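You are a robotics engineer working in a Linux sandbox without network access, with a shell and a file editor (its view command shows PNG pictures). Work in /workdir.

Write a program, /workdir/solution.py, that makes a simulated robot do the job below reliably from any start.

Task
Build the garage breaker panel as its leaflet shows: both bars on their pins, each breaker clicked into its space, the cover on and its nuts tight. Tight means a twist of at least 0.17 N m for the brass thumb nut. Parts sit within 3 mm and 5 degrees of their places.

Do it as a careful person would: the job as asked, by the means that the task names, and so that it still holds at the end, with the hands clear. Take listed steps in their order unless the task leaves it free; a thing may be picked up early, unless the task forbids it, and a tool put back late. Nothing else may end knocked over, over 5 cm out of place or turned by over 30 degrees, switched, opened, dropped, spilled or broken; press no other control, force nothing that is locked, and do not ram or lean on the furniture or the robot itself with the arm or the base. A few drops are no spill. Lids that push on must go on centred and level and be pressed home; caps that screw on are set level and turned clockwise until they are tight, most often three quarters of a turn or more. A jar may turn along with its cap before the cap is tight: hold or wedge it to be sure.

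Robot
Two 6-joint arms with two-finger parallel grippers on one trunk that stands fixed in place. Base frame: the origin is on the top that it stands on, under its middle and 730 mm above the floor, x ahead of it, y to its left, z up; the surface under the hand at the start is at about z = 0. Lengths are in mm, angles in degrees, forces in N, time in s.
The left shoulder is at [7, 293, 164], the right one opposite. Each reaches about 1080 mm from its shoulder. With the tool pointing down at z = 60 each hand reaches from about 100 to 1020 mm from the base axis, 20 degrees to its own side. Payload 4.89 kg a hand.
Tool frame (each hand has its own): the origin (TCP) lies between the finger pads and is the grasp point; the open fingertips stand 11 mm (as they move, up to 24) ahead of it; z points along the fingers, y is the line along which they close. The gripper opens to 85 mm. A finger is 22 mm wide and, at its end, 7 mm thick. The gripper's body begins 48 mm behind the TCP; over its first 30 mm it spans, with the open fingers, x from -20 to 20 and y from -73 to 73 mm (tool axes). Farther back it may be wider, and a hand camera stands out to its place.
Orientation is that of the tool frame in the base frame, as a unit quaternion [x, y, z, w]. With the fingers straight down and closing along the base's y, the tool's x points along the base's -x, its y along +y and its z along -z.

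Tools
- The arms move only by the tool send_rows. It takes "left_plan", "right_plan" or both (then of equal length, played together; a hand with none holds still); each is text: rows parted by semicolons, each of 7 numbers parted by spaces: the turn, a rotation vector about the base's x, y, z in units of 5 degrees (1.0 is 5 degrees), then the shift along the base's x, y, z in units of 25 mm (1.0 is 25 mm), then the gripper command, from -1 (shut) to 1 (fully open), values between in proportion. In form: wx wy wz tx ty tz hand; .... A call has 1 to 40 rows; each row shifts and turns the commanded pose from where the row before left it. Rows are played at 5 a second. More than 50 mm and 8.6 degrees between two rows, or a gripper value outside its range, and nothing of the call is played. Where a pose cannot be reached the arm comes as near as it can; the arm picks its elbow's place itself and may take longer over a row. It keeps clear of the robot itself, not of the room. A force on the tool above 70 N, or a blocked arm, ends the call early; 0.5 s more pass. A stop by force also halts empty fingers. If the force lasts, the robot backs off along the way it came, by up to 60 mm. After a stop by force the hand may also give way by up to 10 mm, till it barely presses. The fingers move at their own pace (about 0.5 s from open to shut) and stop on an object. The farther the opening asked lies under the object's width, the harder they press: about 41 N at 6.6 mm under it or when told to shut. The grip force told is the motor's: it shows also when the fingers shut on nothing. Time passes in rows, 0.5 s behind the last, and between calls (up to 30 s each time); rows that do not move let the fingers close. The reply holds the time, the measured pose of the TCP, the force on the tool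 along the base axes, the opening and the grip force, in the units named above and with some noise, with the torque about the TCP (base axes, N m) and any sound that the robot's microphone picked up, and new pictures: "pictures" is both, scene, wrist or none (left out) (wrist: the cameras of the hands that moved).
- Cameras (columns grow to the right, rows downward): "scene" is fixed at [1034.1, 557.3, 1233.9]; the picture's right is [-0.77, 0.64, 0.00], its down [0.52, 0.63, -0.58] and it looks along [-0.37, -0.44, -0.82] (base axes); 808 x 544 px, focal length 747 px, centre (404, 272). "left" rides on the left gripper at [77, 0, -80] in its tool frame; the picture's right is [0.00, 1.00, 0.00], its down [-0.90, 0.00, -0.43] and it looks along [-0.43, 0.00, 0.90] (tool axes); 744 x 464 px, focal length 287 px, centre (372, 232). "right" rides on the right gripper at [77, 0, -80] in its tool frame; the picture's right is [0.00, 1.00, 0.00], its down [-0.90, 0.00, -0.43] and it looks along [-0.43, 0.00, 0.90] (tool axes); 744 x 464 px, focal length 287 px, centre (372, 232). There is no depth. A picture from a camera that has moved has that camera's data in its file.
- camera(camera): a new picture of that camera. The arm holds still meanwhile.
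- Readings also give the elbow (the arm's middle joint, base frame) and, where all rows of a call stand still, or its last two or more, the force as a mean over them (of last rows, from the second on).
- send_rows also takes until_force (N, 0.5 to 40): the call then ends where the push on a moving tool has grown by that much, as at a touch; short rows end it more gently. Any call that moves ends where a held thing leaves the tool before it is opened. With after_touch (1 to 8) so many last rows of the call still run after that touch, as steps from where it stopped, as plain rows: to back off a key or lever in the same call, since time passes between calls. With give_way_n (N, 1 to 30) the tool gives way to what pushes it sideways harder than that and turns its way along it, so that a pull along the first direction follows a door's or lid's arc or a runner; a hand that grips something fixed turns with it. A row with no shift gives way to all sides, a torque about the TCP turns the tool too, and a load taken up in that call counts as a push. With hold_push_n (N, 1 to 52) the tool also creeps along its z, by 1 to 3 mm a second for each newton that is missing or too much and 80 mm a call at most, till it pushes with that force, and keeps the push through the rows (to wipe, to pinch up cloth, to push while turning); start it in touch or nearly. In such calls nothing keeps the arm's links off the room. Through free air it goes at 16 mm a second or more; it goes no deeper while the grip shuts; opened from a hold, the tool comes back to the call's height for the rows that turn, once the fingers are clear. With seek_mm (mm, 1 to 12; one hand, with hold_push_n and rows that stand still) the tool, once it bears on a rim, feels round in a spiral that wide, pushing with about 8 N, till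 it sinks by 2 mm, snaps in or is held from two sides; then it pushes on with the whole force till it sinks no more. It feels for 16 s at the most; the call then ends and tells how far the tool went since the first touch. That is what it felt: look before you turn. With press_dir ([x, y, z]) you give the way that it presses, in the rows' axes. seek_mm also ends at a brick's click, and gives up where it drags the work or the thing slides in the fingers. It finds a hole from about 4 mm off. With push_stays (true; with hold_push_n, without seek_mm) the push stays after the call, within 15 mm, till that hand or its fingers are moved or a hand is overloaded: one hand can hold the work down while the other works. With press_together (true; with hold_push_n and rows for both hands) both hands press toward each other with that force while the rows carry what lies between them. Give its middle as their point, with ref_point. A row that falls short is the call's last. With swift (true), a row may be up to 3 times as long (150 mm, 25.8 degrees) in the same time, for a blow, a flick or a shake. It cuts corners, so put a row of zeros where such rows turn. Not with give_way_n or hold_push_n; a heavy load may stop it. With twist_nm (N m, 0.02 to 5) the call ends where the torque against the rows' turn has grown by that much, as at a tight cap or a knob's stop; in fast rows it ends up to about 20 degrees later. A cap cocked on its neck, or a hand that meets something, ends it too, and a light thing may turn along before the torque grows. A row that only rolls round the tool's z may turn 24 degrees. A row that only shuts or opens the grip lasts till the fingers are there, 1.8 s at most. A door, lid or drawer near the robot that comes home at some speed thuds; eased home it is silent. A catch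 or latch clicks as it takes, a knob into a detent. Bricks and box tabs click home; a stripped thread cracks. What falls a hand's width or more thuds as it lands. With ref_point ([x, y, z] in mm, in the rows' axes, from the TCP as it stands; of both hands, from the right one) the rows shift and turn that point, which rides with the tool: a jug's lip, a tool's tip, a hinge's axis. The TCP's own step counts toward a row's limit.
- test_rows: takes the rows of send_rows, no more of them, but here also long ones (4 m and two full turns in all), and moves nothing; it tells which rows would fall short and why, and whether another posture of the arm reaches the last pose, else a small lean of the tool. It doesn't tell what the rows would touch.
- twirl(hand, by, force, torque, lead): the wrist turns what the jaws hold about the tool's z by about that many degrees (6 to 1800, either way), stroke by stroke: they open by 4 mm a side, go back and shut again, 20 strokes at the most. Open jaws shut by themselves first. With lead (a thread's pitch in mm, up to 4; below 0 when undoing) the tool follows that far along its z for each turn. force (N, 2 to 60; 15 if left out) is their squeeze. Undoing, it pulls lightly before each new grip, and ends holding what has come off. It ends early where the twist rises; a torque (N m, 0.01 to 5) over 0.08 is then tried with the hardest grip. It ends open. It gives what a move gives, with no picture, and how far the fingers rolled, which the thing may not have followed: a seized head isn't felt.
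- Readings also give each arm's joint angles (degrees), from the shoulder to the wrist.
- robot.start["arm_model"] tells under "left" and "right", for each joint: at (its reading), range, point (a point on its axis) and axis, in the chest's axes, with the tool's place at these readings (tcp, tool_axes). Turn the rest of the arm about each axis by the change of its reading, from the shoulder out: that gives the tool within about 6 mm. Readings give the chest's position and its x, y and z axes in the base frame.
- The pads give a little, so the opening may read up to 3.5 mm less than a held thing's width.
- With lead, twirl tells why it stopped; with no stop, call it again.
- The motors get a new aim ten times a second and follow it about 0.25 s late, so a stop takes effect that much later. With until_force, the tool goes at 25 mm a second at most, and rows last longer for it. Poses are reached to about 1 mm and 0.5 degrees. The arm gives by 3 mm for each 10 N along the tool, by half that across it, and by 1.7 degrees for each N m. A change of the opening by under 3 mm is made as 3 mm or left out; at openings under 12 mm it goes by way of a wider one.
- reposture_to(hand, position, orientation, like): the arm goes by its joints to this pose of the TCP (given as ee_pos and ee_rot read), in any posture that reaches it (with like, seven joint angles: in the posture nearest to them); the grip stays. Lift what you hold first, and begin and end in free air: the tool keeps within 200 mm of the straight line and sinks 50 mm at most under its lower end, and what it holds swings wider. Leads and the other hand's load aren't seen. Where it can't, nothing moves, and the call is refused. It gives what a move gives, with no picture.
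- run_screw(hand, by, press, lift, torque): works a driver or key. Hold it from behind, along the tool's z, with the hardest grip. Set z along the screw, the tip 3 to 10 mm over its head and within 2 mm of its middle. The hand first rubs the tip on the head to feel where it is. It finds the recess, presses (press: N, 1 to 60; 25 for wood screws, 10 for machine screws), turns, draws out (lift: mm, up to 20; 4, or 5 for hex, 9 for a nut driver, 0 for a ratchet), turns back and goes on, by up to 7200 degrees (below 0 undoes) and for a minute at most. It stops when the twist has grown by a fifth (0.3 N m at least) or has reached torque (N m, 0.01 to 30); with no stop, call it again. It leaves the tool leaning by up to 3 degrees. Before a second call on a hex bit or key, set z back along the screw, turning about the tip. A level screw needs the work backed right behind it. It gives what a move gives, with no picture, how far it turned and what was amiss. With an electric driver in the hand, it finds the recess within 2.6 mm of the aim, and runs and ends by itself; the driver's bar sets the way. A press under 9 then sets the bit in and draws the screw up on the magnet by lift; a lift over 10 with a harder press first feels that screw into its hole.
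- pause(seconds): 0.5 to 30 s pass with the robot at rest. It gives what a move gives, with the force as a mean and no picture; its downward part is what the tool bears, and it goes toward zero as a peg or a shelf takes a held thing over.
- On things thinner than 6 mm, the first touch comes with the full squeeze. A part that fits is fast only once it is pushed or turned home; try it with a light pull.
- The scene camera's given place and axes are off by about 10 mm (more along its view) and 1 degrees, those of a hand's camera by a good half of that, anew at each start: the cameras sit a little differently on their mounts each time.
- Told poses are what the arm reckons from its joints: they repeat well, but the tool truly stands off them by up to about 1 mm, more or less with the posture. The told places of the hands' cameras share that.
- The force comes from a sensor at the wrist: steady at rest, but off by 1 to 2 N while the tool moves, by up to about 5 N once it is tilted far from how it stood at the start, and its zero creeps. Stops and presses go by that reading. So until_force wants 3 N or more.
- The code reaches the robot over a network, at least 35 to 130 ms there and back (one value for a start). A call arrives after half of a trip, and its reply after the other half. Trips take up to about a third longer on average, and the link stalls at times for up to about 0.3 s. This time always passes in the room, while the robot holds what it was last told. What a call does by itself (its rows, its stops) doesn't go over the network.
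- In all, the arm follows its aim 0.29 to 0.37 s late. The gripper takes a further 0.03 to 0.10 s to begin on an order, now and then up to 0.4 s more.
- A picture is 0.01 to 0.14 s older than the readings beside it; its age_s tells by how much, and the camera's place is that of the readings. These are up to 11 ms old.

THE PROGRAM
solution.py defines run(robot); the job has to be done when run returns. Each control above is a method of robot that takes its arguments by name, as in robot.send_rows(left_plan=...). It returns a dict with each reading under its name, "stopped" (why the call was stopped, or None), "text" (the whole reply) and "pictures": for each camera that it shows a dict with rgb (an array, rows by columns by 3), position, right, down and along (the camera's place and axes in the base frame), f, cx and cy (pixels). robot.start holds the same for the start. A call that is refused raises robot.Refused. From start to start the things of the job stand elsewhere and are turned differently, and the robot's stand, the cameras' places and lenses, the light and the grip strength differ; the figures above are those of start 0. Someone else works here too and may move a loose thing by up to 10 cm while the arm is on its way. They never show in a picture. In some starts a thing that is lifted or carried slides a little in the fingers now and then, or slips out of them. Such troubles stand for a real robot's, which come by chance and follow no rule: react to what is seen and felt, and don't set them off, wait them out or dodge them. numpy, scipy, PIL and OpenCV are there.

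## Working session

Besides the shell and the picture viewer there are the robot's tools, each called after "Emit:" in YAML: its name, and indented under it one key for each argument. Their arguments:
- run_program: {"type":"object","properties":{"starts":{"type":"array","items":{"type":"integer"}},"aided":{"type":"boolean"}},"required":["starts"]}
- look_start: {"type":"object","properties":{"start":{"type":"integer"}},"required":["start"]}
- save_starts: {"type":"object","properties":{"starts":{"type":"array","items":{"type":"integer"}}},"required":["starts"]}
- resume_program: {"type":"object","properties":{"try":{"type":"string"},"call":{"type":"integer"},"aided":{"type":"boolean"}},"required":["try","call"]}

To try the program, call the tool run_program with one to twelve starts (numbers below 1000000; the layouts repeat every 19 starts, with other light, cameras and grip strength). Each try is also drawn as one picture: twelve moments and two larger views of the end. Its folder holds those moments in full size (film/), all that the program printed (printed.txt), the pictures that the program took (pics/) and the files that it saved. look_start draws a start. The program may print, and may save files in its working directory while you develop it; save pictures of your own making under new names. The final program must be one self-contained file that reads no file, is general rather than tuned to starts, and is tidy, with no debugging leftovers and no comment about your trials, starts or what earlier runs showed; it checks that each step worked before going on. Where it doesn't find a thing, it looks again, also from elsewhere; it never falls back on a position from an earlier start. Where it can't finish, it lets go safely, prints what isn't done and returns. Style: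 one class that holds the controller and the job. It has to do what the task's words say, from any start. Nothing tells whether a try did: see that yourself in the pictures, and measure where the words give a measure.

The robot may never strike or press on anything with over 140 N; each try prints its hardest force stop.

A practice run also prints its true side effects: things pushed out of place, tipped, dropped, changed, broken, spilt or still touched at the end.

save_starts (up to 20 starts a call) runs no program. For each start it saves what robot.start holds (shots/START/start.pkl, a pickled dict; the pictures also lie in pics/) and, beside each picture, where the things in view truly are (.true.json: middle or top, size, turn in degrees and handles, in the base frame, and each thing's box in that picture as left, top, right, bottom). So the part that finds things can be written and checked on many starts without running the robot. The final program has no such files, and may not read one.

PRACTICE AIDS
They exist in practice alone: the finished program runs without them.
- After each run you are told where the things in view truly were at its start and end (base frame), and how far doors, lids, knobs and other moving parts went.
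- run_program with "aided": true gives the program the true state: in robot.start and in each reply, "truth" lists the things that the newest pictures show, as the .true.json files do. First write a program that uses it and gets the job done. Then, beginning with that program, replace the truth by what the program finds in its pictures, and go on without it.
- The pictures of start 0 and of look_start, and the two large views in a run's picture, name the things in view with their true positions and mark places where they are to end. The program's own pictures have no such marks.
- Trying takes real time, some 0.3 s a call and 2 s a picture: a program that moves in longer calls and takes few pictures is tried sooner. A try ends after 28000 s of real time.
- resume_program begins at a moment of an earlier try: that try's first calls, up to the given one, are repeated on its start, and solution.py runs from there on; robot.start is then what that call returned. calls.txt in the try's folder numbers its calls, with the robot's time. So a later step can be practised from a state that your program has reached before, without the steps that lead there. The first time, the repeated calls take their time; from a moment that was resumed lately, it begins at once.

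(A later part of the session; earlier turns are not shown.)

```bash
cd /workdir && cat src/10_geom.py src/20_view.py src/30_models.py
```

```text
"""Builds the garage breaker panel of the leaflet: bars, breakers, cover, thumb nuts."""
import functools
import itertools
from types import SimpleNamespace

import cv2
import numpy as np
from scipy import ndimage
from scipy.optimize import least_squares
from scipy.spatial.transform import Rotation

HANDS = ("left", "right")
OTHER = {"left": "right", "right": "left"}
X, Y, Z = np.eye(3)
BOARD = 12.0


# ---------------------------------------------------------------- poses and boxes
# A pose is a 4 x 4 matrix in mm. A box is a row: centre (3), half sizes (3), axes (9).

def pose(position=(0, 0, 0), rotation=np.eye(3)):
    result = np.eye(4)
    result[:3, :3], result[:3, 3] = rotation, position
    return result


def shift(x=0.0, y=0.0, z=0.0):
    return pose((x, y, z))


def turn(axis, degrees):
    return pose(rotation=Rotation.from_rotvec(np.multiply(axis, degrees), degrees=True).as_matrix())


def unit(vectors):
    return vectors / np.maximum(np.linalg.norm(vectors, axis=-1, keepdims=True), 1e-9)


def cross(a, b):
    return a[..., [1, 2, 0]] * b[..., [2, 0, 1]] - a[..., [2, 0, 1]] * b[..., [1, 2, 0]]


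def frame(position, z, y):
    """The pose with this z axis whose y axis lies nearest to y."""
    z = unit(np.asarray(z, float))
    x = unit(cross(np.asarray(y), z))
    return pose(position, np.column_stack([x, cross(z, x), z]))


def inverse(p):
    return pose(-p[:3, :3].T @ p[:3, 3], p[:3, :3].T)


def moved(p, points):
    return np.asarray(points, float) @ p[:3, :3].T + p[:3, 3]


def turned_about(p, point, axis, degrees):
    return pose(point) @ turn(axis, degrees) @ pose(-np.asarray(point)) @ p


def difference(a, b):
    """Shift (mm) and rotation vector (degrees) that lead from pose a to pose b."""
    return b[:3, 3] - a[:3, 3], Rotation.from_matrix(b[:3, :3] @ a[:3, :3].T).as_rotvec(degrees=True)


def distance(a, b):
    return tuple(float(np.linalg.norm(part)) for part in difference(a, b))


def line(a, b, step=48.0, angle=8.3):
    """Poses along the straight way from a to b, without a."""
    way, rotation = difference(a, b)
    count = int(max(1, np.ceil(np.linalg.norm(way) / step), np.ceil(np.linalg.norm(rotation) / angle)))
    return [pose(a[:3, 3] + way * k / count, turn(rotation, k / count)[:3, :3] @ a[:3, :3])
            for k in range(1, count + 1)]


def box(x0, x1, y0, y1, z0, z1):
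    low, high = np.array([x0, y0, z0], float), np.array([x1, y1, z1], float)
    return np.r_[(low + high) / 2, abs(high - low) / 2, np.eye(3).ravel()]


def beam(a, b, radius, side):
    """The box round a link from a to b."""
    axes = frame(a, b - a, side)[:3, :3]
    return np.r_[(a + b) / 2, radius, radius, np.linalg.norm(b - a) / 2, axes.ravel()]


def placed(p, boxes):
    axes = p[:3, :3] @ boxes[:, 6:].reshape(-1, 3, 3)
    return np.c_[moved(p, boxes[:, :3]), boxes[:, 3:6], axes.reshape(-1, 9)]


def gap(first, second, limit=60.0):
    """The least gap between two sets of boxes by separating axes; below 0 where they overlap."""
    if not len(first) or not len(second):
        return limit
    offset = first[:, None, :3] - second[None, :, :3]
    local = np.einsum("ijk,jkl->ijl", offset, second[:, 6:].reshape(-1, 3, 3))
    rough = (abs(local) - second[:, 3:6]).max(2) - np.linalg.norm(first[:, 3:6], axis=1)[:, None]
    i, j = np.nonzero(rough < limit)
    if not len(i):
        return limit
    a, b = (s[:, 6:].reshape(-1, 3, 3).transpose(0, 2, 1) for s in (first[i], second[j]))
    axes = np.concatenate([a, b, unit(cross(a[:, :, None], b[:, None]).reshape(-1, 9, 3) + 1e-7)], 1)
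    apart = abs(axes @ offset[i, j][..., None])
    apart -= abs(axes @ a.transpose(0, 2, 1)) @ first[i, 3:6, None]
    apart -= abs(axes @ b.transpose(0, 2, 1)) @ second[j, 3:6, None]
    return min(limit, float(apart.max(1).min()))


def inside(points, boxes, margin=0.0):
    """Which of the points lie in one of the boxes."""
    result = np.zeros(points.shape[:-1], bool)
    for b in boxes:
        result |= (abs((points - b[:3]) @ b[6:].reshape(3, 3)) < b[3:6] + margin).all(-1)
    return result


def hidden(eye, points, boxes, slack=0.6):
    """Which of the points have one of the boxes between them and the eye."""
    if not len(boxes) or not len(points):
        return np.zeros(len(points), bool)
    axes, rays = boxes[:, 6:].reshape(-1, 3, 3).transpose(2, 0, 1), points - eye
    step = 1 / (axes @ rays.T + 1e-9)
    middle, half = (axes * (boxes[:, :3] - eye)).sum(2)[..., None] * step, abs((boxes.T[3:6, :, None] - 0.05) * step)
    enter, leave = (middle - half).max(0), (middle + half).min(0)
    return ((enter < leave) & (leave > 0) & (enter < 1 - slack / np.linalg.norm(rays, axis=1))).any(0)


# ---------------------------------------------------------------- the robot's shape

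DOWN = turn(Y, 180)
CAMERA_MOUNT = frame((77, 0, -80), (-0.4297, 0, 0.903), (-0.903, 0, -0.4297))
UPPER_ARM, FOREARM, WRIST_SIDE, WRIST_LINK, WRIST_TO_TCP = 425.0, 392.0, 134.0, 100.0, 242.0
JOINT_LOW = np.array([-165, -90, 12, -60, 22, -171.0])
JOINT_HIGH = np.array([165, 105, 158, 265, 158, 171.0])
OPEN = 85.0


def fingertip(width):
    """How far the fingertips stand ahead of the TCP at this opening."""
    return np.sqrt(57.1 ** 2 - (width / 2 - 4.9) ** 2) - 32.8


def gripper_boxes(width):
    """Pads, their brackets, knuckles, links, body and camera in the tool frame."""
    tip, half = fingertip(width), width / 2
    boxes = []
    for wide, inner, outer, back, front in ((11, 0, 7, 37.5, 0), (7.5, 7, 13, 45, 4), (14, 0, 32, 60, 39)):
        boxes += [box(-wide, wide, s * (half + inner), s * (half + outer), tip - back, tip - front)
                  for s in (-1, 1)]
    reach = max(half + 32, 62)
    camera = placed(CAMERA_MOUNT, box(-24, 24, -24, 24, -28, 1)[None])[0]
    return np.array(boxes + [box(-20, 20, -reach, reach, -100, -45), box(-38, 38, -38, 38, -150, -78),
                             box(30, 75, -12, 12, -135, -100), camera])


def arm_forward(base, side, joints):
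    """The tool's pose and the boxes of the arm's links; side is 1 for the right arm, else -1."""
    pan, lift, elbow, pitch, swing, roll = np.radians(joints)
    out = np.array([np.cos(pan), side * np.sin(pan), 0])
    across = cross(Z, out)
    inward = side * across

    def along(angle):
        return np.sin(angle) * out + np.cos(angle) * Z

    middle = base + UPPER_ARM * along(lift)
    end = middle + FOREARM * along(lift + elbow)
    link = along(lift + elbow - pitch + np.pi / 2)
    first = end + WRIST_SIDE * inward
    wrist = first + WRIST_LINK * link
    z = np.sin(swing) * cross(across, link) + np.cos(swing) * inward
    x = -np.cos(roll) * link - side * np.sin(roll) * cross(z, link)
    tool = pose(wrist + WRIST_TO_TCP * z, np.column_stack([x, cross(z, x), z]))
    links = [beam(base + 138 * inward, middle + 138 * inward, 47, across),
             beam(middle - 55 * inward, middle + 205 * inward, 60, Z),
             beam(middle, end, 45, across), beam(end - 55 * inward, first, 44, link),
             beam(first - 58 * link, wrist, 44, across), beam(wrist - 58 * z, wrist + 100 * z, 44, link)]
    return tool, np.array(links)


def arm_gap(links, boxes, limit):
    """The least gap between an arm's links and boxes. The upper arm is round, and thicker by the shoulder."""
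    along = np.linspace(0, UPPER_ARM, 30)
    axis = links[0, :3] + (along[:, None] - UPPER_ARM / 2) * links[0, 8::3]
    local = np.einsum("ijk,jkl->ijl", axis[:, None] - boxes[:, :3], boxes[:, 6:].reshape(-1, 3, 3))
    apart = np.linalg.norm(np.maximum(abs(local) - boxes[:, 3:6], 0), axis=2).min(1, initial=1e3)
    return min(gap(links[1:], boxes, limit + 3) - 3, (apart - np.interp(along, (120, 190), (54, 47))).min())


def arm_inverse(base, side, tool):
    """The joint angles for a tool pose with the elbow up, or None where it is out of reach."""
    z = tool[:3, 2]
    wrist = tool[:3, 3] - WRIST_TO_TCP * z - base
    radius = np.hypot(wrist[0], wrist[1])
    if radius < WRIST_SIDE + 25:
        return None
    heading = np.arctan2(wrist[1], wrist[0]) - side * np.arcsin(WRIST_SIDE / radius)
    out = np.array([np.cos(heading), np.sin(heading), 0])
    across = cross(Z, out)
    link = unit(cross(z, across))
    ahead, up = (wrist - WRIST_LINK * link) @ out, (wrist - WRIST_LINK * link) @ Z
    cosine = (ahead ** 2 + up ** 2 - UPPER_ARM ** 2 - FOREARM ** 2) / (2 * UPPER_ARM * FOREARM)
    if abs(cosine) > 1:
        return None
    elbow = np.arccos(cosine)
    lift = np.arctan2(ahead, up) - np.arctan2(FOREARM * np.sin(elbow), UPPER_ARM + FOREARM * cosine)
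    pitch = lift + elbow + np.arctan2(link @ Z, link @ out)
    swing = np.arccos(np.clip(side * z @ across, -1, 1))
    roll = np.arctan2(-side * cross(z, link) @ tool[:3, 0], -link @ tool[:3, 0])
    joints = np.degrees([side * heading, lift, elbow, pitch, swing, roll])
    return joints if (joints > JOINT_LOW).all() and (joints < JOINT_HIGH).all() else None



# ---------------------------------------------------------------- pictures

CORNERS = np.array(list(itertools.product((-1, 1), repeat=3)))


def corners(boxes):
    axes = boxes[:, 6:].reshape(-1, 3, 3)
    return boxes[:, None, :3] + (CORNERS * boxes[:, None, 3:6]) @ axes.transpose(0, 2, 1)


def take_view(picture, hand, robot_boxes, mount=np.eye(4)):
    """A hand camera's picture with its told pose and the robot's parts that may block it."""
    axes = Rotation.from_matrix(np.array([picture[k] for k in ("right", "down", "along")]).T).as_matrix()
    view = SimpleNamespace(hand=hand, rgb=np.array(picture["rgb"], np.uint8), f=picture["f"],
                           centre=np.array([picture["cx"], picture["cy"]]) - 0.5,
                           told=pose(picture["position"], axes))
    view.smooth = cv2.GaussianBlur(view.rgb.astype(np.float32), (0, 0), 0.6)
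    view.robot = robot_boxes[(moved(inverse(view.told), corners(robot_boxes))[..., 2] > 25).all(1)]
    mount_view(view, mount)
    return view


def mount_view(view, mount):
    """Corrects the camera's pose, masks the robot, and takes the wood's tone as the colour standard."""
    view.camera, view.maps = view.told @ mount, {}
    view.free = np.ones(view.rgb.shape[:2], np.uint8)
    for outline in project(view, corners(view.robot)):
        cv2.fillConvexPoly(view.free, cv2.convexHull(outline.astype(np.int32)), 0)
    every = tones(view.smooth[::4, ::4][view.free[::4, ::4] > 0])
    every = every[every[:, 2] > 3.9]
    view.wood = np.array([0.24, -0.38, 4.8])
    for reach in (0.3, 0.2, 0.12, 0.1):
        near = np.linalg.norm(every[:, :2] - view.wood[:2], axis=1) < reach
        if near.sum() > 200:
            view.wood = np.median(every[near], axis=0)


def project(view, points):
    local = (points - view.camera[:3, 3]) @ view.camera[:3, :3]
    return local[..., :2] * view.f / np.maximum(local[..., 2:], 1.0) + view.centre


def camera_rays(view, pixels):
    return unit(np.c_[(pixels - view.centre) / view.f, np.ones(len(pixels))])


def within(view, pixels, border=3):
    return ((pixels > border) & (pixels < np.array(view.free.shape[::-1]) - 1 - border)).all(-1)


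def sample(image, pixels):
    """The image at a table of pixels, interpolated."""
    return cv2.remap(image, pixels.astype(np.float32), None, cv2.INTER_LINEAR)


def tones(rgb):
    """Red and blue against green, and the brightness, as logarithms."""
    r, g, b = np.moveaxis(np.log(rgb + 6), -1, 0)
    return np.stack([r - g, b - g, g], -1)


# Each hue is a stretch in the plane of the first two tones, reckoned from the wood's.
HUES = {"wood": (-0.02, 0.04, 0.08, -0.12), "grey": (-0.22, 0.36, -0.14, 0.22),
        "brass": (0.03, -0.36, 0.2, -0.85), "yellow": (-0.15, -0.5, 0.0, -1.4),
        "copper": (0.3, -0.18, 0.85, -0.65), "red": (0.65, 0.2, 1.1, 0.05),
        "green": (-0.6, -0.08, -1.0, -0.22), "blue": (-0.5, 0.65, -0.95, 0.85)}


def hue_tables():
    grid = np.moveaxis(np.mgrid[-100:100, -100:100] / 50, 0, -1)
    weights = {}
    for name, ends in HUES.items():
        start, way = np.array(ends[:2]), np.subtract(ends[2:], ends[:2])
        nearest = start + np.clip((grid - start) @ way / (way @ way), 0, 1)[..., None] * way
        weights[name] = np.exp(-np.linalg.norm(grid - nearest, axis=-1) / 0.04)
    tables = {name: weight / sum(weights.values()) for name, weight in weights.items()}
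    tables.update(dark=tables["grey"], white=tables["grey"], silver=tables["grey"], thing=1 - tables["wood"],
                  brass=tables["brass"] + 0.7 * tables["yellow"], yellow=tables["yellow"] + 0.7 * tables["brass"],
                  glossy=0.45 + 0.55 * (tables["brass"] + 0.7 * tables["yellow"]), any=np.ones(grid.shape[:2]))
    return {name: table.astype(np.float32) for name, table in tables.items()}


HUE_TABLES = hue_tables()
BRIGHTNESS = {"dark": (-9, -0.45), "white": (-0.3, 9), "silver": (-0.65, 9)}


def likeness(view, rgb, paint):
    """How well colours seen in a view suit a paint, from 0 to 1."""
    tone = tones(rgb) - view.wood
    cell = np.clip(tone[..., :2] * 50 + 100.5, 0, 199).astype(int)
    result = HUE_TABLES[paint][cell[..., 0], cell[..., 1]]
    if paint == "dark":
        result = np.maximum(result, np.clip((-0.95 - tone[..., 2]) * 4, 0, 1) * (tone[..., 0] < 0.3))
    if paint in BRIGHTNESS:
        low, high = BRIGHTNESS[paint]
        result = result * np.clip(0.5 + np.minimum(tone[..., 2] - low, high - tone[..., 2]) * 3, 0, 1)
    return result


def small_move(values):
    return pose(values[:3], Rotation.from_rotvec(values[3:], degrees=True).as_matrix())


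def calibrate(views):
    """How each camera sits on its mount: the rays to like features have to meet, most on the bench."""
    sift = cv2.SIFT_create(1200, contrastThreshold=0.012, enable_precise_upscale=True)
    found = [sift.detectAndCompute(cv2.cvtColor(v.rgb, cv2.COLOR_RGB2GRAY), v.free) for v in views]
    rays = [camera_rays(v, cv2.KeyPoint_convert(keys)) for v, (keys, _) in zip(views, found)]
    pairs = []
    for i, j in itertools.combinations(range(len(views)), 2):
        if np.linalg.norm(views[i].told[:3, 3] - views[j].told[:3, 3]) > 60:
            matches = cv2.BFMatcher().knnMatch(found[i][1], found[j][1], k=2)
            pairs += [(i, j, *rays[i][a.queryIdx], *rays[j][a.trainIdx])
                      for a, b in matches if a.distance < 0.7 * b.distance]
    pairs = np.array(pairs)

    def meeting(values):
        mounts = dict(zip(HANDS, map(small_move, values.reshape(2, 6))))
        cameras = np.array([v.told @ mounts[v.hand] for v in views])
        first, second = cameras[pairs[:, 0].astype(int)], cameras[pairs[:, 1].astype(int)]
        a = np.einsum("nij,nj->ni", first[:, :3, :3], pairs[:, 2:5])
        b = np.einsum("nij,nj->ni", second[:, :3, :3], pairs[:, 5:8])
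        between, normal = second[:, :3, 3] - first[:, :3, 3], np.cross(a, b)
        sine = np.linalg.norm(normal, axis=1) + 1e-6
        depth = (np.cross(between, b) * normal).sum(1) / sine ** 2
        return (between * normal).sum(1) / sine, first[:, 2, 3] + depth * a[:, 2], sine

    def errors(values, levels):
        miss, height, sine = meeting(values)
        off = np.where(height < BOARD / 2, height, height - BOARD) * sine
        return np.r_[miss, off * levels, values * np.tile([0.15, 0.15, 0.15, 1.2, 1.2, 1.2], 2)]

    values = np.zeros(12)
    miss, height, _ = meeting(values)
    pairs = pairs[(abs(miss) < 25) & (height > -40) & (height < 120)]
    for scale, levels in ((4, 0), (1.5, 0), (0.7, 0), (1, 0.5), (0.6, 0.7)):
        values = least_squares(errors, values, args=(levels,), loss="cauchy", f_scale=scale, max_nfev=15).x
    return dict(zip(HANDS, map(small_move, values.reshape(2, 6))))


# ---------------------------------------------------------------- the parts' shapes
# An edge sample is a row: point, direction, the two faces' normals, the way out from its rounded edge.

PITCH, SEAT, BAR_SEAT, RIM, NUT_SEAT, STUD_TOP = 19.6, 10.0, 30.0, 53.0, 54.3, 70.0
PINS = [(x, y) for y in (60, -60) for x in (-45, 45)]
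STUDS = [(x, y) for y in (68, -68) for x in (-133, 133)]


def rectangle(x0, x1, y0, y1):
    return np.array([(x0, y0), (x1, y0), (x1, y1), (x0, y1)], float)


def circle(radius, x=0, y=0, count=20):
    angles = np.arange(count) * 2 * np.pi / count
    return np.c_[np.cos(angles), np.sin(angles)] * radius * (1 + 3.3 / count ** 2) + (x, y)


def edge_samples(a, b, first, second, out, step):
    count = max(1, round(np.linalg.norm(b - a) / step))
    return [np.r_[a + (b - a) * (k + 0.5) / count, unit(b - a), first, second, out] for k in range(count)]


def prism(outline, low, high, step=4.0):
    rows = []
    normals = unit(np.cross(np.c_[np.roll(outline, -1, 0) - outline, 0 * outline[:, 0]], Z))
    for k, (a, b) in enumerate(zip(outline, np.roll(outline, -1, 0))):
        side, before = normals[k], normals[k - 1]
        rows += edge_samples(np.r_[a, low], np.r_[a, high], side, before, side + before, step)
        for z, face in ((low, -Z), (high, Z)):
            rows += edge_samples(np.r_[a, z], np.r_[b, z], side, face, side + face, step)
    return rows


def mark(outline, z, face=Z, hole=False, step=4.0):
    """The border of a patch or a hole in a level face."""
    rows = []
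    for a, b in zip(outline, np.roll(outline, -1, 0)):
        out = np.cross(np.r_[b - a, 0], Z) * (-1 if hole else 1)
        rows += edge_samples(np.r_[a, z], np.r_[b, z], face, -face, out, step)
    return rows


def block(*limits, step=4.0):
    return prism(rectangle(*limits[:4]), *limits[4:], step)


def lattice(*limits, counts):
    axes = [np.linspace(low, high, n) for low, high, n in zip(limits[::2], limits[1::2], counts)]
    return np.stack(np.meshgrid(*axes), -1).reshape(-1, 3)


def faces(limits, step):
    """Points on a block's faces, each with its normal."""
    rows, spans = [], np.reshape(limits, (3, 2)).astype(float)
    for axis, end in itertools.product(range(3), range(2)):
        within_face = spans + (2.5, -2.5)
        within_face[axis] = spans[axis, end]
        points = lattice(*within_face.ravel(), counts=1 + np.ceil(np.diff(within_face)[:, 0] / step).astype(int))
        rows += [np.r_[point, np.eye(3)[axis] * (2 * end - 1)] for point in points]
    return np.array(rows)


def shape(boxes, edges, skin=(), creases=False, rounding=0.01):
    """A part's model: solid boxes, edge samples by the paint inside them, surface points by their paint."""
    boxes = np.array([box(*b) if len(b) == 6 else b for b in boxes])
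    samples = np.concatenate([rows for _, rows in edges])
    samples[:, 12:] = rounding * unit(samples[:, 12:])
    return SimpleNamespace(boxes=boxes, creases=creases, edges=samples,
                           paints=np.concatenate([[paint] * len(rows) for paint, rows in edges]),
                           skin={paint: rows[~inside(rows[:, :3] + 0.5 * rows[:, 3:], boxes)] for paint, rows in skin})


def joined(pieces):
    """One model of several, each with its pose."""
    edges = []
    for model, place in pieces:
        rows = model.edges.reshape(-1, 5, 3) @ place[:3, :3].T
        rows[:, 0] += place[:3, 3]
        edges.append(rows.reshape(-1, 15))
    return SimpleNamespace(boxes=np.concatenate([placed(place, model.boxes) for model, place in pieces]),
                           edges=np.concatenate(edges), paints=np.concatenate([model.paints for model, _ in pieces]),
                           creases=False, skin={})


def breaker_shape(colour, poles):
    half = (poles * PITCH - 0.6) / 2
    body, cap = (-half, half, -37, 37, 0, 42), (0.5 - half, half - 0.5, -22, 22, 42, 58)
    toggle = (4.7 - half, half - 4.7, -15, -7.5, 58, 66)
    cap_top = mark(rectangle(*toggle[:4]), 58, hole=True)
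    return shape([body, cap, toggle], [("dark", block(*body) + block(*toggle, step=2.5)),
                                       (colour, block(*cap, step=3) + cap_top)],
                 [("dark", faces(body, 12)), (colour, faces(cap, 7))], rounding=0.35)


def bar_shape(metal):
    body = (-60, 60, -6, 6, 0, 12)
    holes = sum((mark(circle(3.2, x, count=8), z, face, hole=True)
                 for x in (-45, 45) for z, face in ((12, Z), (0, -Z))), [])
    screws = sum((mark(circle(2.8, x, count=8), 13) for x in range(-30, 31, 10)), [])
    top = [row for row in block(*body, step=3) if row[2] == 12]
    rest = [row for row in block(*body, step=3) if row[2] < 12]
    return shape([body], [(metal, top + holes), ("any", rest + screws)], [(metal, faces(body, 7))], creases=True)


def nut_shape():
    solids = [placed(turn(Z, angle), box(-11.2, 11.2, -4.6, 4.6, 4, 14)[None])[0] for angle in range(0, 180, 45)]
    edges = prism(circle(12.5), 4, 14, 3) + prism(circle(6, count=14), 0, 4, 2)
    edges += mark(circle(3.1, count=24), 14, hole=True) + mark(circle(3.1, count=24), 0, -Z, hole=True)
    skin = [(x * r, y * r, z, *normal) for x, y in circle(1, count=10)
            for r, z, normal in ((8, 14, Z), (9, 4, -Z), (12, 9, (x, y, 0)))]
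    return shape(solids + [(-5, 5, -5, 5, 0, 4)], [("glossy", edges)], [("brass", np.array(skin))],
                 creases=True, rounding=0.2)


def cover_shape():
    tabs = [(-30, 30, y - 2, y + 2, 1.3, 20) for y in (-45, 45)]
    plate = [(-150, 150, 23, 85, 0, 1.3), (-150, 150, -85, -23, 0, 1.3),
             (-150, -118, -23, 23, 0, 1.3), (118, 150, -23, 23, 0, 1.3)]
    edges = block(-150, 150, -85, 85, 0, 1.3, step=8) + mark(rectangle(-118, 118, -23, 23), 1.3, hole=True, step=8)
    edges += sum((mark(circle(4, x, y, 10), 1.3, hole=True) for x, y in STUDS), [])
    return shape(plate + tabs, [("silver", edges), ("any", block(*tabs[0]) + block(*tabs[1]))],
                 [("silver", np.concatenate([faces(strip, 25) for strip in plate[:2]]))])


def panel_shape():
    walls = [(-150, 150, 83, 85, 0, 51.5), (-150, 150, -85, -83, 0, 51.5),
             (-150, -148, -85, 85, 0, 51.5), (148, 150, -85, 85, 0, 51.5), (-150, 150, -85, 85, 0, 2)]
    pan = [(-120.6, 120.6, -43, 43, 2, 9), (-120.6, 120.6, 38.5, 43, 9, 18), (-120.6, 120.6, -43, -38.5, 9, 18)]
    posts = [(x - r, x + r, y - r, y + r, low, high)
             for x, y in STUDS for r, low, high in ((6, 2, RIM), (2.7, RIM, STUD_TOP))]
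    pins = [(x - r, x + r, y - r, y + r, low, high)
            for x, y in PINS for r, low, high in ((4.5, 2, BAR_SEAT), (2.5, BAR_SEAT, 42))]
    stabs = [(x - 0.8, x + 0.8, 12, 28, 9, 21) for x in (np.arange(12) - 5.5) * PITCH]
    dark = [row for row in block(-120.6, 120.6, -43, 43, 2, 18, step=7) if abs(row[1]) > 38.5]
    dark += [row for row in block(-120.6, 120.6, -38, 38, 2, 9) if abs(row[4]) > 0.5 and row[2] > 5]
    dark += sum((prism(circle(5.5, x, y, 12), 2, BAR_SEAT, 6) for x, y in PINS), [])
    return shape(walls + pan + posts + pins + stabs,
                 [("grey", block(-150, 150, -85, 85, 0, 51.5, step=6)), ("dark", dark),
                  ("copper", mark(rectangle(-117.6, 117.6, 12, 28), 9.5, step=6))])


def stud_shape():
    length = STUD_TOP - NUT_SEAT
    return shape([(-2, 2, -2, 2, 0, length)], [("any", prism(circle(3, count=16), 0, length, 1))])


def leaflet_shape():
    """The sheet leans back over its prop; its printed face looks along -y."""
    sheet = shape([(-212, 212, 0, 300, -4, 0)], [("white", mark(rectangle(-212, 212, 0, 300), 0, step=12))])
    return joined([(sheet, shift(z=4) @ turn(X, 60))])


def board_shape():
    slab = (-419, 419, -169, 169, 0, BOARD)
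    return shape([slab], [("wood", block(*slab, step=12))], creases=True)


POLES = {"white": 2, "green": 2, "blue": 1, "red": 1, "yellow": 1}
BARS = {"silver": 60, "copper": -60}
SHAPES = {**{colour: breaker_shape(colour, poles) for colour, poles in POLES.items()},
          **{metal: bar_shape(metal) for metal in BARS}, "nut": nut_shape(), "cover": cover_shape(),
          "panel": panel_shape(), "stud": stud_shape(), "leaflet": leaflet_shape(), "board": board_shape()}
```

```bash
cd /workdir && cat src/40_fit.py src/45_find.py
```

```text
# ---------------------------------------------------------------- fitting shapes to pictures

NO_BOXES = np.zeros((0, 15))


def visible_edges(model, place, view, others):
    """The numbers of the edge samples that a view shows, and which of them are creases."""
    eye = moved(inverse(place), view.camera[:3, 3])
    sight = unit(eye - model.edges[:, :3])
    first, second = (sight * model.edges[:, 6:9]).sum(1), (sight * model.edges[:, 9:12]).sum(1)
    crease = (first > 0.05) & (second > 0.05)
    sharp = (model.edges[:, 6:9] * model.edges[:, 9:12]).sum(1) < 0.5
    points = moved(place, model.edges[:, :3])
    shown = np.nonzero(((first * second < 0) | (crease & sharp & model.creases))
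                       & within(view, project(view, points)))[0]
    blockers = np.concatenate([placed(place, model.boxes), view.robot, others])
    shown = shown[~hidden(view.camera[:3, 3], points[shown], blockers)]
    return shown, crease[shown]


def match_edges(model, place, view, shown, crease, reach):
    """For each sample: how far the picture's edge lies off, how sure that is, and the slope by the pose."""
    rows = model.edges[shown]
    points = moved(place, rows[:, :3] - rows[:, 12:15])
    pixels = project(view, points)
    along = unit(project(view, points + 0.1 * rows[:, 3:6] @ place[:3, :3].T) - pixels)
    normal = along[:, ::-1] * (1, -1)
    out = project(view, points + 0.1 * rows[:, 12:15] @ place[:3, :3].T) - pixels
    normal *= np.where((normal * out).sum(1) < 0, -1, 1)[:, None]
    steps = np.arange(-reach - 2, reach + 3)
    spots = pixels[:, None] + steps[:, None] * normal[:, None]
    colours = sum(sample(view.smooth, spots + k * along[:, None]) for k in (-1, 0, 1)) / 3
    inside = np.zeros(colours.shape[:2])
    for paint in set(model.paints[shown]):
        chosen = model.paints[shown] == paint
        inside[chosen] = likeness(view, colours[chosen], paint)
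    slope = np.linalg.norm(colours[:, 2:] - colours[:, :-2], axis=2)
    before, middle, after = slope[:, :-2], slope[:, 1:-1], slope[:, 2:]
    contrast = middle / (np.linalg.norm(colours[:, 2:-2], axis=2) + 40)
    plain = (crease | np.isin(model.paints[shown], ("any", "wood")))[:, None]
    score = contrast ** 2 / (contrast ** 2 + 0.1 ** 2) * (middle >= before) * (middle > after)
    score *= (0.1 + 0.9 * np.maximum(inside[:, :-4], inside[:, 1:-3])) * np.where(plain, 0.8, 1 - 0.6 * inside[:, 4:])
    best = (score * np.exp(-(steps[2:-2] / reach) ** 2)).argmax(1)
    before, middle, after, score = (a[np.arange(len(best)), best] for a in (before, middle, after, score))
    offset = best - reach + np.clip(0.5 * (after - before) / np.maximum(2 * middle - before - after, 1e-3), -1, 1)
    depth = (points - view.camera[:3, 3]) @ view.camera[:3, 2]
    pull = np.c_[normal * view.f, -(normal * (pixels - view.centre)).sum(1)] @ view.camera[:3, :3].T / depth[:, None]
    return offset, score, np.c_[pull, np.radians(np.cross(points - place[:3, 3], pull))]


def fit(model, place, views, others=NO_BOXES, reaches=(8, 6, 4, 3, 2, 2), sigma=(20,) * 6, axes=np.eye(3)):
    """Draws a model onto the pictures' edges. Gives its pose and the share of edges that are borne out.

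    sigma tells how freely the pose may change: mm along and degrees about the given axes.
    """
    spread = np.kron(np.eye(2), axes) / sigma
    start, stiffness, quality = place, spread @ spread.T, 0.0
    for number, reach in enumerate(reaches):
        if number % 2 == 0:
            sights = [(view, *visible_edges(model, place, view, others)) for view in views]
        matches = [match_edges(model, place, *sight, reach) for sight in sights if len(sight[1])]
        if sum(len(m[0]) for m in matches) < 25:
            return place, 0.0
        offset, score, slopes = map(np.concatenate, zip(*matches))
        gone, step = np.r_[difference(start, place)], np.zeros(6)
        for _ in range(4):
            weight = score / (1 + ((offset - slopes @ step) / (0.3 * reach)) ** 2)
            step = np.linalg.solve(slopes.T @ (slopes * weight[:, None]) + stiffness,
                                   slopes.T @ (weight * offset) - stiffness @ gone)
        place = pose(place[:3, 3] + step[:3], small_move(step)[:3, :3] @ place[:3, :3])
        quality = float(np.mean(score * np.exp(-((offset - slopes @ step) / 1.2) ** 2)))
    return place, quality


# ---------------------------------------------------------------- finding things

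BENCH_LOW, BENCH_HIGH = np.array([40.0, -620.0]), np.array([1000.0, 620.0])
WIDE = (14, 12, 8, 5, 3, 2)
LEVEL = (30, 30, 0.1, 0.02, 0.02, 5)


def paint_picture(view, paint):
    if paint not in view.maps:
        view.maps[paint] = likeness(view, view.smooth, paint).astype(np.float32)
    return view.maps[paint]


def paint_share(views, points, *paints):
    """For each paint, the share of the views in which it shows at these points."""
    flat = points.reshape(-1, 3).astype(np.float32)
    total, count = np.zeros((len(paints), len(flat)), np.float32), np.zeros(len(flat), np.float32)
    for view in views:
        pixels = project(view, flat)
        seen = np.nonzero(within(view, pixels, 0))[0]
        column, row = np.round(pixels[seen]).astype(int).T
        free = view.free[row, column] > 0
        seen, column, row = seen[free], column[free], row[free]
        count[seen] += 1
        for k, paint in enumerate(paints):
            total[k, seen] += paint_picture(view, paint)[row, column]
    return (total / np.maximum(count + 0.3, min(2, len(views)))).reshape(len(paints), *points.shape[:-1])


def bench_grid(cell, heights):
    axes = [np.arange(low, high, cell) for low, high in zip(BENCH_LOW, BENCH_HIGH)] + [heights]
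    return np.stack(np.meshgrid(*axes, indexing="ij"), -1)


def best_spots(share, cell, pattern, count, step=3):
    """Level poses at which a pattern of rectangles (length, width, offset, weight) suits a map best."""
    size, found = int(np.hypot(*share.shape)), []
    for yaw in range(0, 360 if any(p[2] for p in pattern) else 180, step):
        rotation = turn(Z, yaw)[:2, :2]
        to_grid = np.c_[rotation, np.array(share.shape) / 2 - rotation @ (size / 2, size / 2)]
        turned = cv2.warpAffine(share.T, to_grid, (size, size), flags=cv2.INTER_LINEAR | cv2.WARP_INVERSE_MAP)
        score = sum(weight * np.roll(cv2.blur(turned, (int(length / cell) | 1, int(width / cell) | 1)),
                                     -round(offset / cell), 0) for length, width, offset, weight in pattern)
        for _ in range(count):
            _, value, _, spot = cv2.minMaxLoc(score)
            found.append((value, BENCH_LOW + cell * (to_grid @ (*spot, 1)), yaw))
            cv2.circle(score, spot, round(pattern[0][0] / 3 / cell), -9, -1)
    spots = []
    for _, middle, yaw in sorted(found, key=lambda f: -f[0]):
        if len(spots) < count and all(np.linalg.norm(middle - s[:2, 3]) > pattern[0][0] / 3 for s in spots):
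            spots.append(shift(*middle) @ turn(Z, yaw))
    return spots


def paint_map(views, paint, height, cell):
    return paint_share(views, bench_grid(cell, [height])[:, :, 0], paint)[0]


def grain_match(views, height, cell):
    """How well the views agree on the wood's grain if it lies at this height."""
    grid = bench_grid(cell, [height])[:, :, 0]
    total, power, count = np.zeros((3, *grid.shape[:2]), np.float32)
    for view in views:
        pixels = project(view, grid)
        level = tones(sample(view.smooth, pixels))[..., 2]
        wood = within(view, pixels) & (sample(paint_picture(view, "wood") * view.free, pixels) > 0.5)
        seen = cv2.erode(wood.astype(np.uint8), np.ones((5, 5)))
        grain = np.clip(level - cv2.GaussianBlur(level, (0, 0), 1.5), -0.04, 0.04) * seen
        total, power, count = total + grain, power + grain ** 2, count + seen
    return cv2.blur(total ** 2 - power, (7, 7)) / (cv2.blur(power * (count - 1), (7, 7)) + 1e-4)


def best(fits):
    return max(fits, key=lambda f: f[1], default=(np.eye(4), 0.0))


def best_fit(model, guesses, views, others=NO_BOXES, **options):
    return best(fit(model, guess, views, others, **options) for guess in guesses)


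def find_board(views):
    raised = grain_match(views, BOARD, 2.0) - grain_match(views, 0, 2.0)
    spots = best_spots(np.clip(raised, -0.3, 0.3), 2.0, [(840, 340, 0, 1)], 1, 2)
    return best_fit(SHAPES["board"], spots, views, reaches=WIDE, sigma=LEVEL)


def find_leaflet(views, board):
    pattern = [(424, 40, 20, 1.6), (540, 40, 20, -0.9), (424, 30, -15, -1), (424, 100, 70, 0.5)]
    beside = abs(moved(inverse(board), bench_grid(5.0, [0])[:, :, 0])[..., :2]) > (480, 160)
    spots = best_spots(paint_map(views, "white", 4, 5.0) * (beside[..., 1] & ~beside[..., 0]), 5.0, pattern, 2)
    guesses = [spot @ shift(x) for spot in spots for x in (-50, -25, 0, 25, 50)]
    return best_fit(SHAPES["leaflet"], guesses, views, reaches=WIDE, sigma=LEVEL)


def find_panel(model, views):
    spots = best_spots(paint_map(views, "thing", 45, 4.0), 4.0, [(300, 170, 0, 1.6), (350, 220, 0, -1.3)], 4)
    guesses = [shift(z=BOARD) @ spot @ turn(Z, yaw) for spot in spots for yaw in (0, 180)]
    return best_fit(model, guesses, views, reaches=WIDE, sigma=LEVEL)


def peaks(volume, grid, size, least, count):
    """The places of the highest local maxima of a volume."""
    volume = ndimage.gaussian_filter(volume, (1.3, 1.3, 0.8))
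    top = (volume == ndimage.maximum_filter(volume, size)) & (volume > least)
    return grid[top][np.argsort(-volume[top])][:count]


LYING = [turn(Y, 90 + pitch) @ turn(Z, roll) for pitch, roll in ((0, 0), (-15, 0), (15, 0), (0, -12), (0, 12))]
YAWS = np.array([turn(Z, yaw) for yaw in range(0, 360, 10)])


def lowest(kind, place):
    return corners(solid(kind, place))[..., 2].min()


def breaker_guesses(colour, seed, views):
    """Poses of a lying, upright or upended breaker with its cap near the seed whose top suits the pictures."""
    volumes = paint_share(views, seed + np.moveaxis(np.mgrid[-90:91:3, -90:91:3, -90:91:3], 0, -1), colour, "dark")
    offsets = lattice(-12, 12, -12, 12, 0, 0, counts=(7, 7, 1))

    def mean(volume, points):
        cells = ((points @ YAWS[:, :3, :3].transpose(0, 2, 1))[:, None] + offsets[:, None]) / 3 + 30.5
        return volume[tuple(np.moveaxis(np.clip(cells, 0, 60).astype(int), -1, 0))].mean(-1)

    guesses = []
    for rests, count in ((LYING, 4), ([np.eye(4)], 1), ([turn(X, 90)], 1)):
        ranked = []
        for rest in (r @ shift(z=-50) for r in rests):
            for rise in {0.0} | {level - seed[2] - lowest(colour, rest) for level in (0, BOARD)}:
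                if abs(rise) > 25:
                    continue
                place, score = shift(z=rise) @ rest, 0
                for volume, paint, weight in zip(volumes, (colour, "dark"), (0.8, 0.4)):
                    skin = SHAPES[colour].skin[paint]
                    top = moved(place, skin[skin[:, 3:] @ place[2, :3] > 0.7, :3])
                    low, high = top.min(0) - 7, top.max(0) + 7
                    rim = lattice(low[0], high[0], low[1], high[1], *[top[:, 2].mean()] * 2, counts=(5, 5, 1))
                    rim = rim[((rim <= low) | (rim >= high))[:, :2].any(1)]
                    score = score + mean(volume, top) - weight * mean(volume, rim)
                ranked += [(row.max(), pose(seed + offsets[row.argmax()]) @ yaw @ place) for row, yaw in zip(score, YAWS)]
        chosen = []
        for _, guess in sorted(ranked, key=lambda r: -r[0]):
            if len(chosen) < count and all(guess[:3, 2] @ g[:3, 2] < 0.95 or abs(guess[:3, 1] @ g[:3, 1]) < 0.95
                                           for g in chosen):
                chosen.append(guess)
        guesses += chosen
    return guesses


def colour_match(kind, place, views, others):
    """The share of a part's visible surface that has the colour it should. A bar's sides mirror the bench."""
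    blockers, shares = np.concatenate([solid(kind, place), others]), []
    for paint, skin in SHAPES[kind].skin.items():
        points, normals, values = moved(place, skin[:, :3]), skin[:, 3:] @ place[:3, :3].T, [0.5] * 4
        for view in views:
            eye = view.camera[:3, 3]
            facing = ((unit(eye - points) * normals).sum(1) > 0.3) & ((normals[:, 2] > 0.6) | (kind not in BARS))
            shown = points[facing & within(view, project(view, points))]
            shown = shown[~hidden(eye, shown, np.concatenate([blockers, view.robot]), 1.5)]
            if len(shown):
                values += list(likeness(view, sample(view.smooth, project(view, shown)[None])[0], paint))
        shares.append(np.mean(values))
    return min(shares, default=1.0)


def right_way_round(colour, place, views, others, lead=0.0):
    """Of the two poses that a breaker's outline allows, the one whose toggle suits the pictures."""
    toggle = SHAPES[colour].boxes[2]
    points = toggle[:3] + lattice(-0.5, 0.5, -0.5, 0.5, -0.2, 0.7, counts=(3, 3, 3)) * toggle[3:6]
    both = [place, place @ turn(Z, 180)]
    blockers = np.concatenate([placed(place, SHAPES[colour].boxes[:2]), others])
    for view in views:
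        spots = np.array([moved(option, points) for option in both])
        pixels = project(view, spots)
        unseen = hidden(view.camera[:3, 3], spots.reshape(-1, 3), np.concatenate([blockers, view.robot]))
        seen = (within(view, pixels) & ~unseen.reshape(2, -1)).all(0)
        dark = likeness(view, sample(view.smooth, pixels), "dark")
        lead += (dark[0] - dark[1]) @ seen / len(points)
    return both[int(lead < 0)]


def showing(views, point):
    return [view for view in views if within(view, project(view, point), 0)]


def solid(kind, place):
    return placed(place, SHAPES[kind].boxes)


def rated(kind, place, views, others, **options):
    """Fits a part; its rating is the share of its edges and colours that the pictures bear out."""
    place, quality = fit(SHAPES[kind], place, views, others, **options)
    return place, quality * colour_match(kind, place, views, others)


def resting(kind, place, views, others, **options):
    """Fits a part that has to rest on the others, not float over them or stick in them."""
    place, rating = rated(kind, place, views, others, **options)
    leeway = 2 if kind == "nut" else 9 if kind in BARS else 18
    sunk, lowered = (-gap(solid(kind, shift(z=z) @ place), others) for z in (0, -leeway - 3))
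    return place, rating / (1 + (max(0, sunk - 2.5) / (4 if kind in POLES else 2)) ** 2 + (max(0, 3 - lowered) / 1.5) ** 2)


def breaker_at(colour, seed, views, others):
    rough = [rated(colour, guess, views, others, reaches=(7, 5, 4, 3)) for guess in breaker_guesses(colour, seed, views)]
    return best(resting(colour, right_way_round(colour, place, views, others), views, others, reaches=(5, 4, 3, 2))
                for place, _ in sorted(rough, key=lambda f: -f[1])[:2])


NUT_TURNS = [np.eye(4), turn(X, 180)] + [yaw @ turn(X, tilt) for tilt in (34, 60, 90, 146) for yaw in YAWS[::4]]


def facing_views(place, points, views, others, least):
    """The views that show all these points of a face that looks along the pose's z: weight and tones of each."""
    for view in views:
        eye, pixels = view.camera[:3, 3], project(view, points)
        facing = unit(eye - points.mean(0)) @ place[:3, 2]
        if facing > least and within(view, pixels).all() and not hidden(eye, points, np.r_[others, view.robot]).any():
            yield facing ** 4, tones(sample(view.smooth, pixels[None])[0])


def nut_hole(place, views, others):
    """From 0 to 1, how clearly a nut's hole shows where this pose has it; a half if it is out of sight."""
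    spots, weights, values = np.c_[np.r_[[(0, 0)], circle(5.3, count=8)], np.zeros(9)], [0.05], [0.5]
    for face in (place @ shift(z=14), place @ turn(X, 180)):
        for weight, tone in facing_views(face, moved(face, spots), views, others, 0.35):
            weights.append(weight)
            values.append(np.clip((np.median(tone[1:, 2]) - tone[0, 2]) / 0.5, 0, 1))
    return np.average(values, weights=weights)


def nut_at(seed, views, others):
    def clear(place, rating):
        return place, rating * (0.3 + 0.9 * nut_hole(place, views, others))

    level, nearest = (20, 20, 20, 0.2, 0.2, 20), sorted(views, key=lambda v: np.linalg.norm(v.camera[:3, 3] - seed))[:5]
    rough = [clear(*fit(SHAPES["nut"], pose(seed) @ rest @ shift(z=-9), nearest, others, (8, 6, 4, 3), level))
             for rest in NUT_TURNS]
    return best(clear(*resting("nut", place, views, others, reaches=(3, 3, 2, 2), sigma=level))
                for place, _ in rough[:2] + sorted(rough[2:], key=lambda f: -f[1])[:6])


def bar_marks(place, views, others):
    """Evidence for or against the holes, and the row of screws, on the face of a bar that should bear them."""
    along = np.arange(-56.0, 57)
    seen = list(facing_views(place, moved(place, np.c_[along, 0 * along, 0 * along + 12.5]), views, others, 0.5))
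    if not seen:
        return np.zeros(2)
    weights, profiles = zip(*seen)
    profile, row = np.average(profiles, 0, weights), abs(along) <= 35
    hole, beside = (profile[np.isin(abs(along), xs)].mean(0) for xs in ((44, 45, 46), (37, 38, 52, 53)))
    screws = (profile[row] - profile[row].mean(0)).T @ np.exp(2j * np.pi * along[row] / 10) / row.sum()
    return sum(weights) * np.minimum(1, (np.linalg.norm(hole - beside) / 0.2 - 1, np.linalg.norm(screws) / 0.011 - 1))


def bar_at(metal, spot, views, others):
    place, rating = resting(metal, spot @ shift(z=-6), views, others, reaches=(10, 8, 6, 4, 3, 2),
                            sigma=(20, 20, 20, 0.5, 5, 20), axes=spot[:3, :3])
    rolls = [place @ shift(z=6) @ turn(X, roll) @ shift(z=-6) for roll in (0, 90, 180, 270)]
    holes, screws = np.transpose([bar_marks(roll, views, others) for roll in rolls])
    evidence = holes + np.roll(holes, 2) + screws - np.roll(screws, 2)
    return rolls[evidence.argmax()], rating * (1 if holes.max() > 0.1 else 0.5)


def find_parts(kind, count, views, others, board):
    """Likely poses and ratings, best first, for count parts of a kind on and round the board."""
    def shares(grid, *paints):
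        near = (abs(moved(inverse(board), grid[:, :, 0])[..., :2]) < (530, 400)).all(-1)
        result = np.zeros((len(paints), *grid.shape[:-1]), np.float32)
        result[:, near] = paint_share(views, grid[near], *paints)
        likely = result[0] > 0.15
        result[0, likely] *= ~inside(grid[likely], others, 3)
        return result

    fits = []
    if kind == "cover":
        pattern = [(300, 170, 0, 2.2), (340, 210, 0, -1.6), (236, 46, 0, -0.5)]
        fits = [resting(kind, shift(z=height) @ spot, views, others, reaches=WIDE + (2, 2)) for height in (8, 25, 66, 85)
                for spot in best_spots(paint_map(views, "silver", height, 4.0), 4.0, pattern, 3)]
    elif kind in BARS:
        pattern = [(120, 12, 0, 2.2), (140, 36, 0, -1), (170, 12, 0, -1.7)]
        for height in (12, 28, 54):
            spots = best_spots(shares(bench_grid(3.0, [height]), kind)[0, :, :, 0], 3.0, pattern, 4)
            fits += [bar_at(kind, shift(z=height - 6) @ spot, showing(views, spot[:3, 3]), others) for spot in spots]
    else:
        grid = bench_grid(4.0, np.arange(6, 110, 5.0))
        share, dark = shares(grid, "brass" if kind == "nut" else kind, "dark")
        if kind != "nut":
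            share *= ndimage.maximum_filter(ndimage.uniform_filter(dark, 3), 11)
        fits = [nut_at(seed, showing(views, seed), others) if kind == "nut"
                else breaker_at(kind, seed, showing(views, seed), others)
                for seed in peaks(share, grid, (7, 7, 9), 0.25, 2 * count + 3)]
    found = []
    for place, rating in sorted(fits, key=lambda f: -f[1]):
        if all(gap(solid(kind, place), solid(kind, p)) > -5 for p, _ in found):
            found.append((place, rating))
    return found
```

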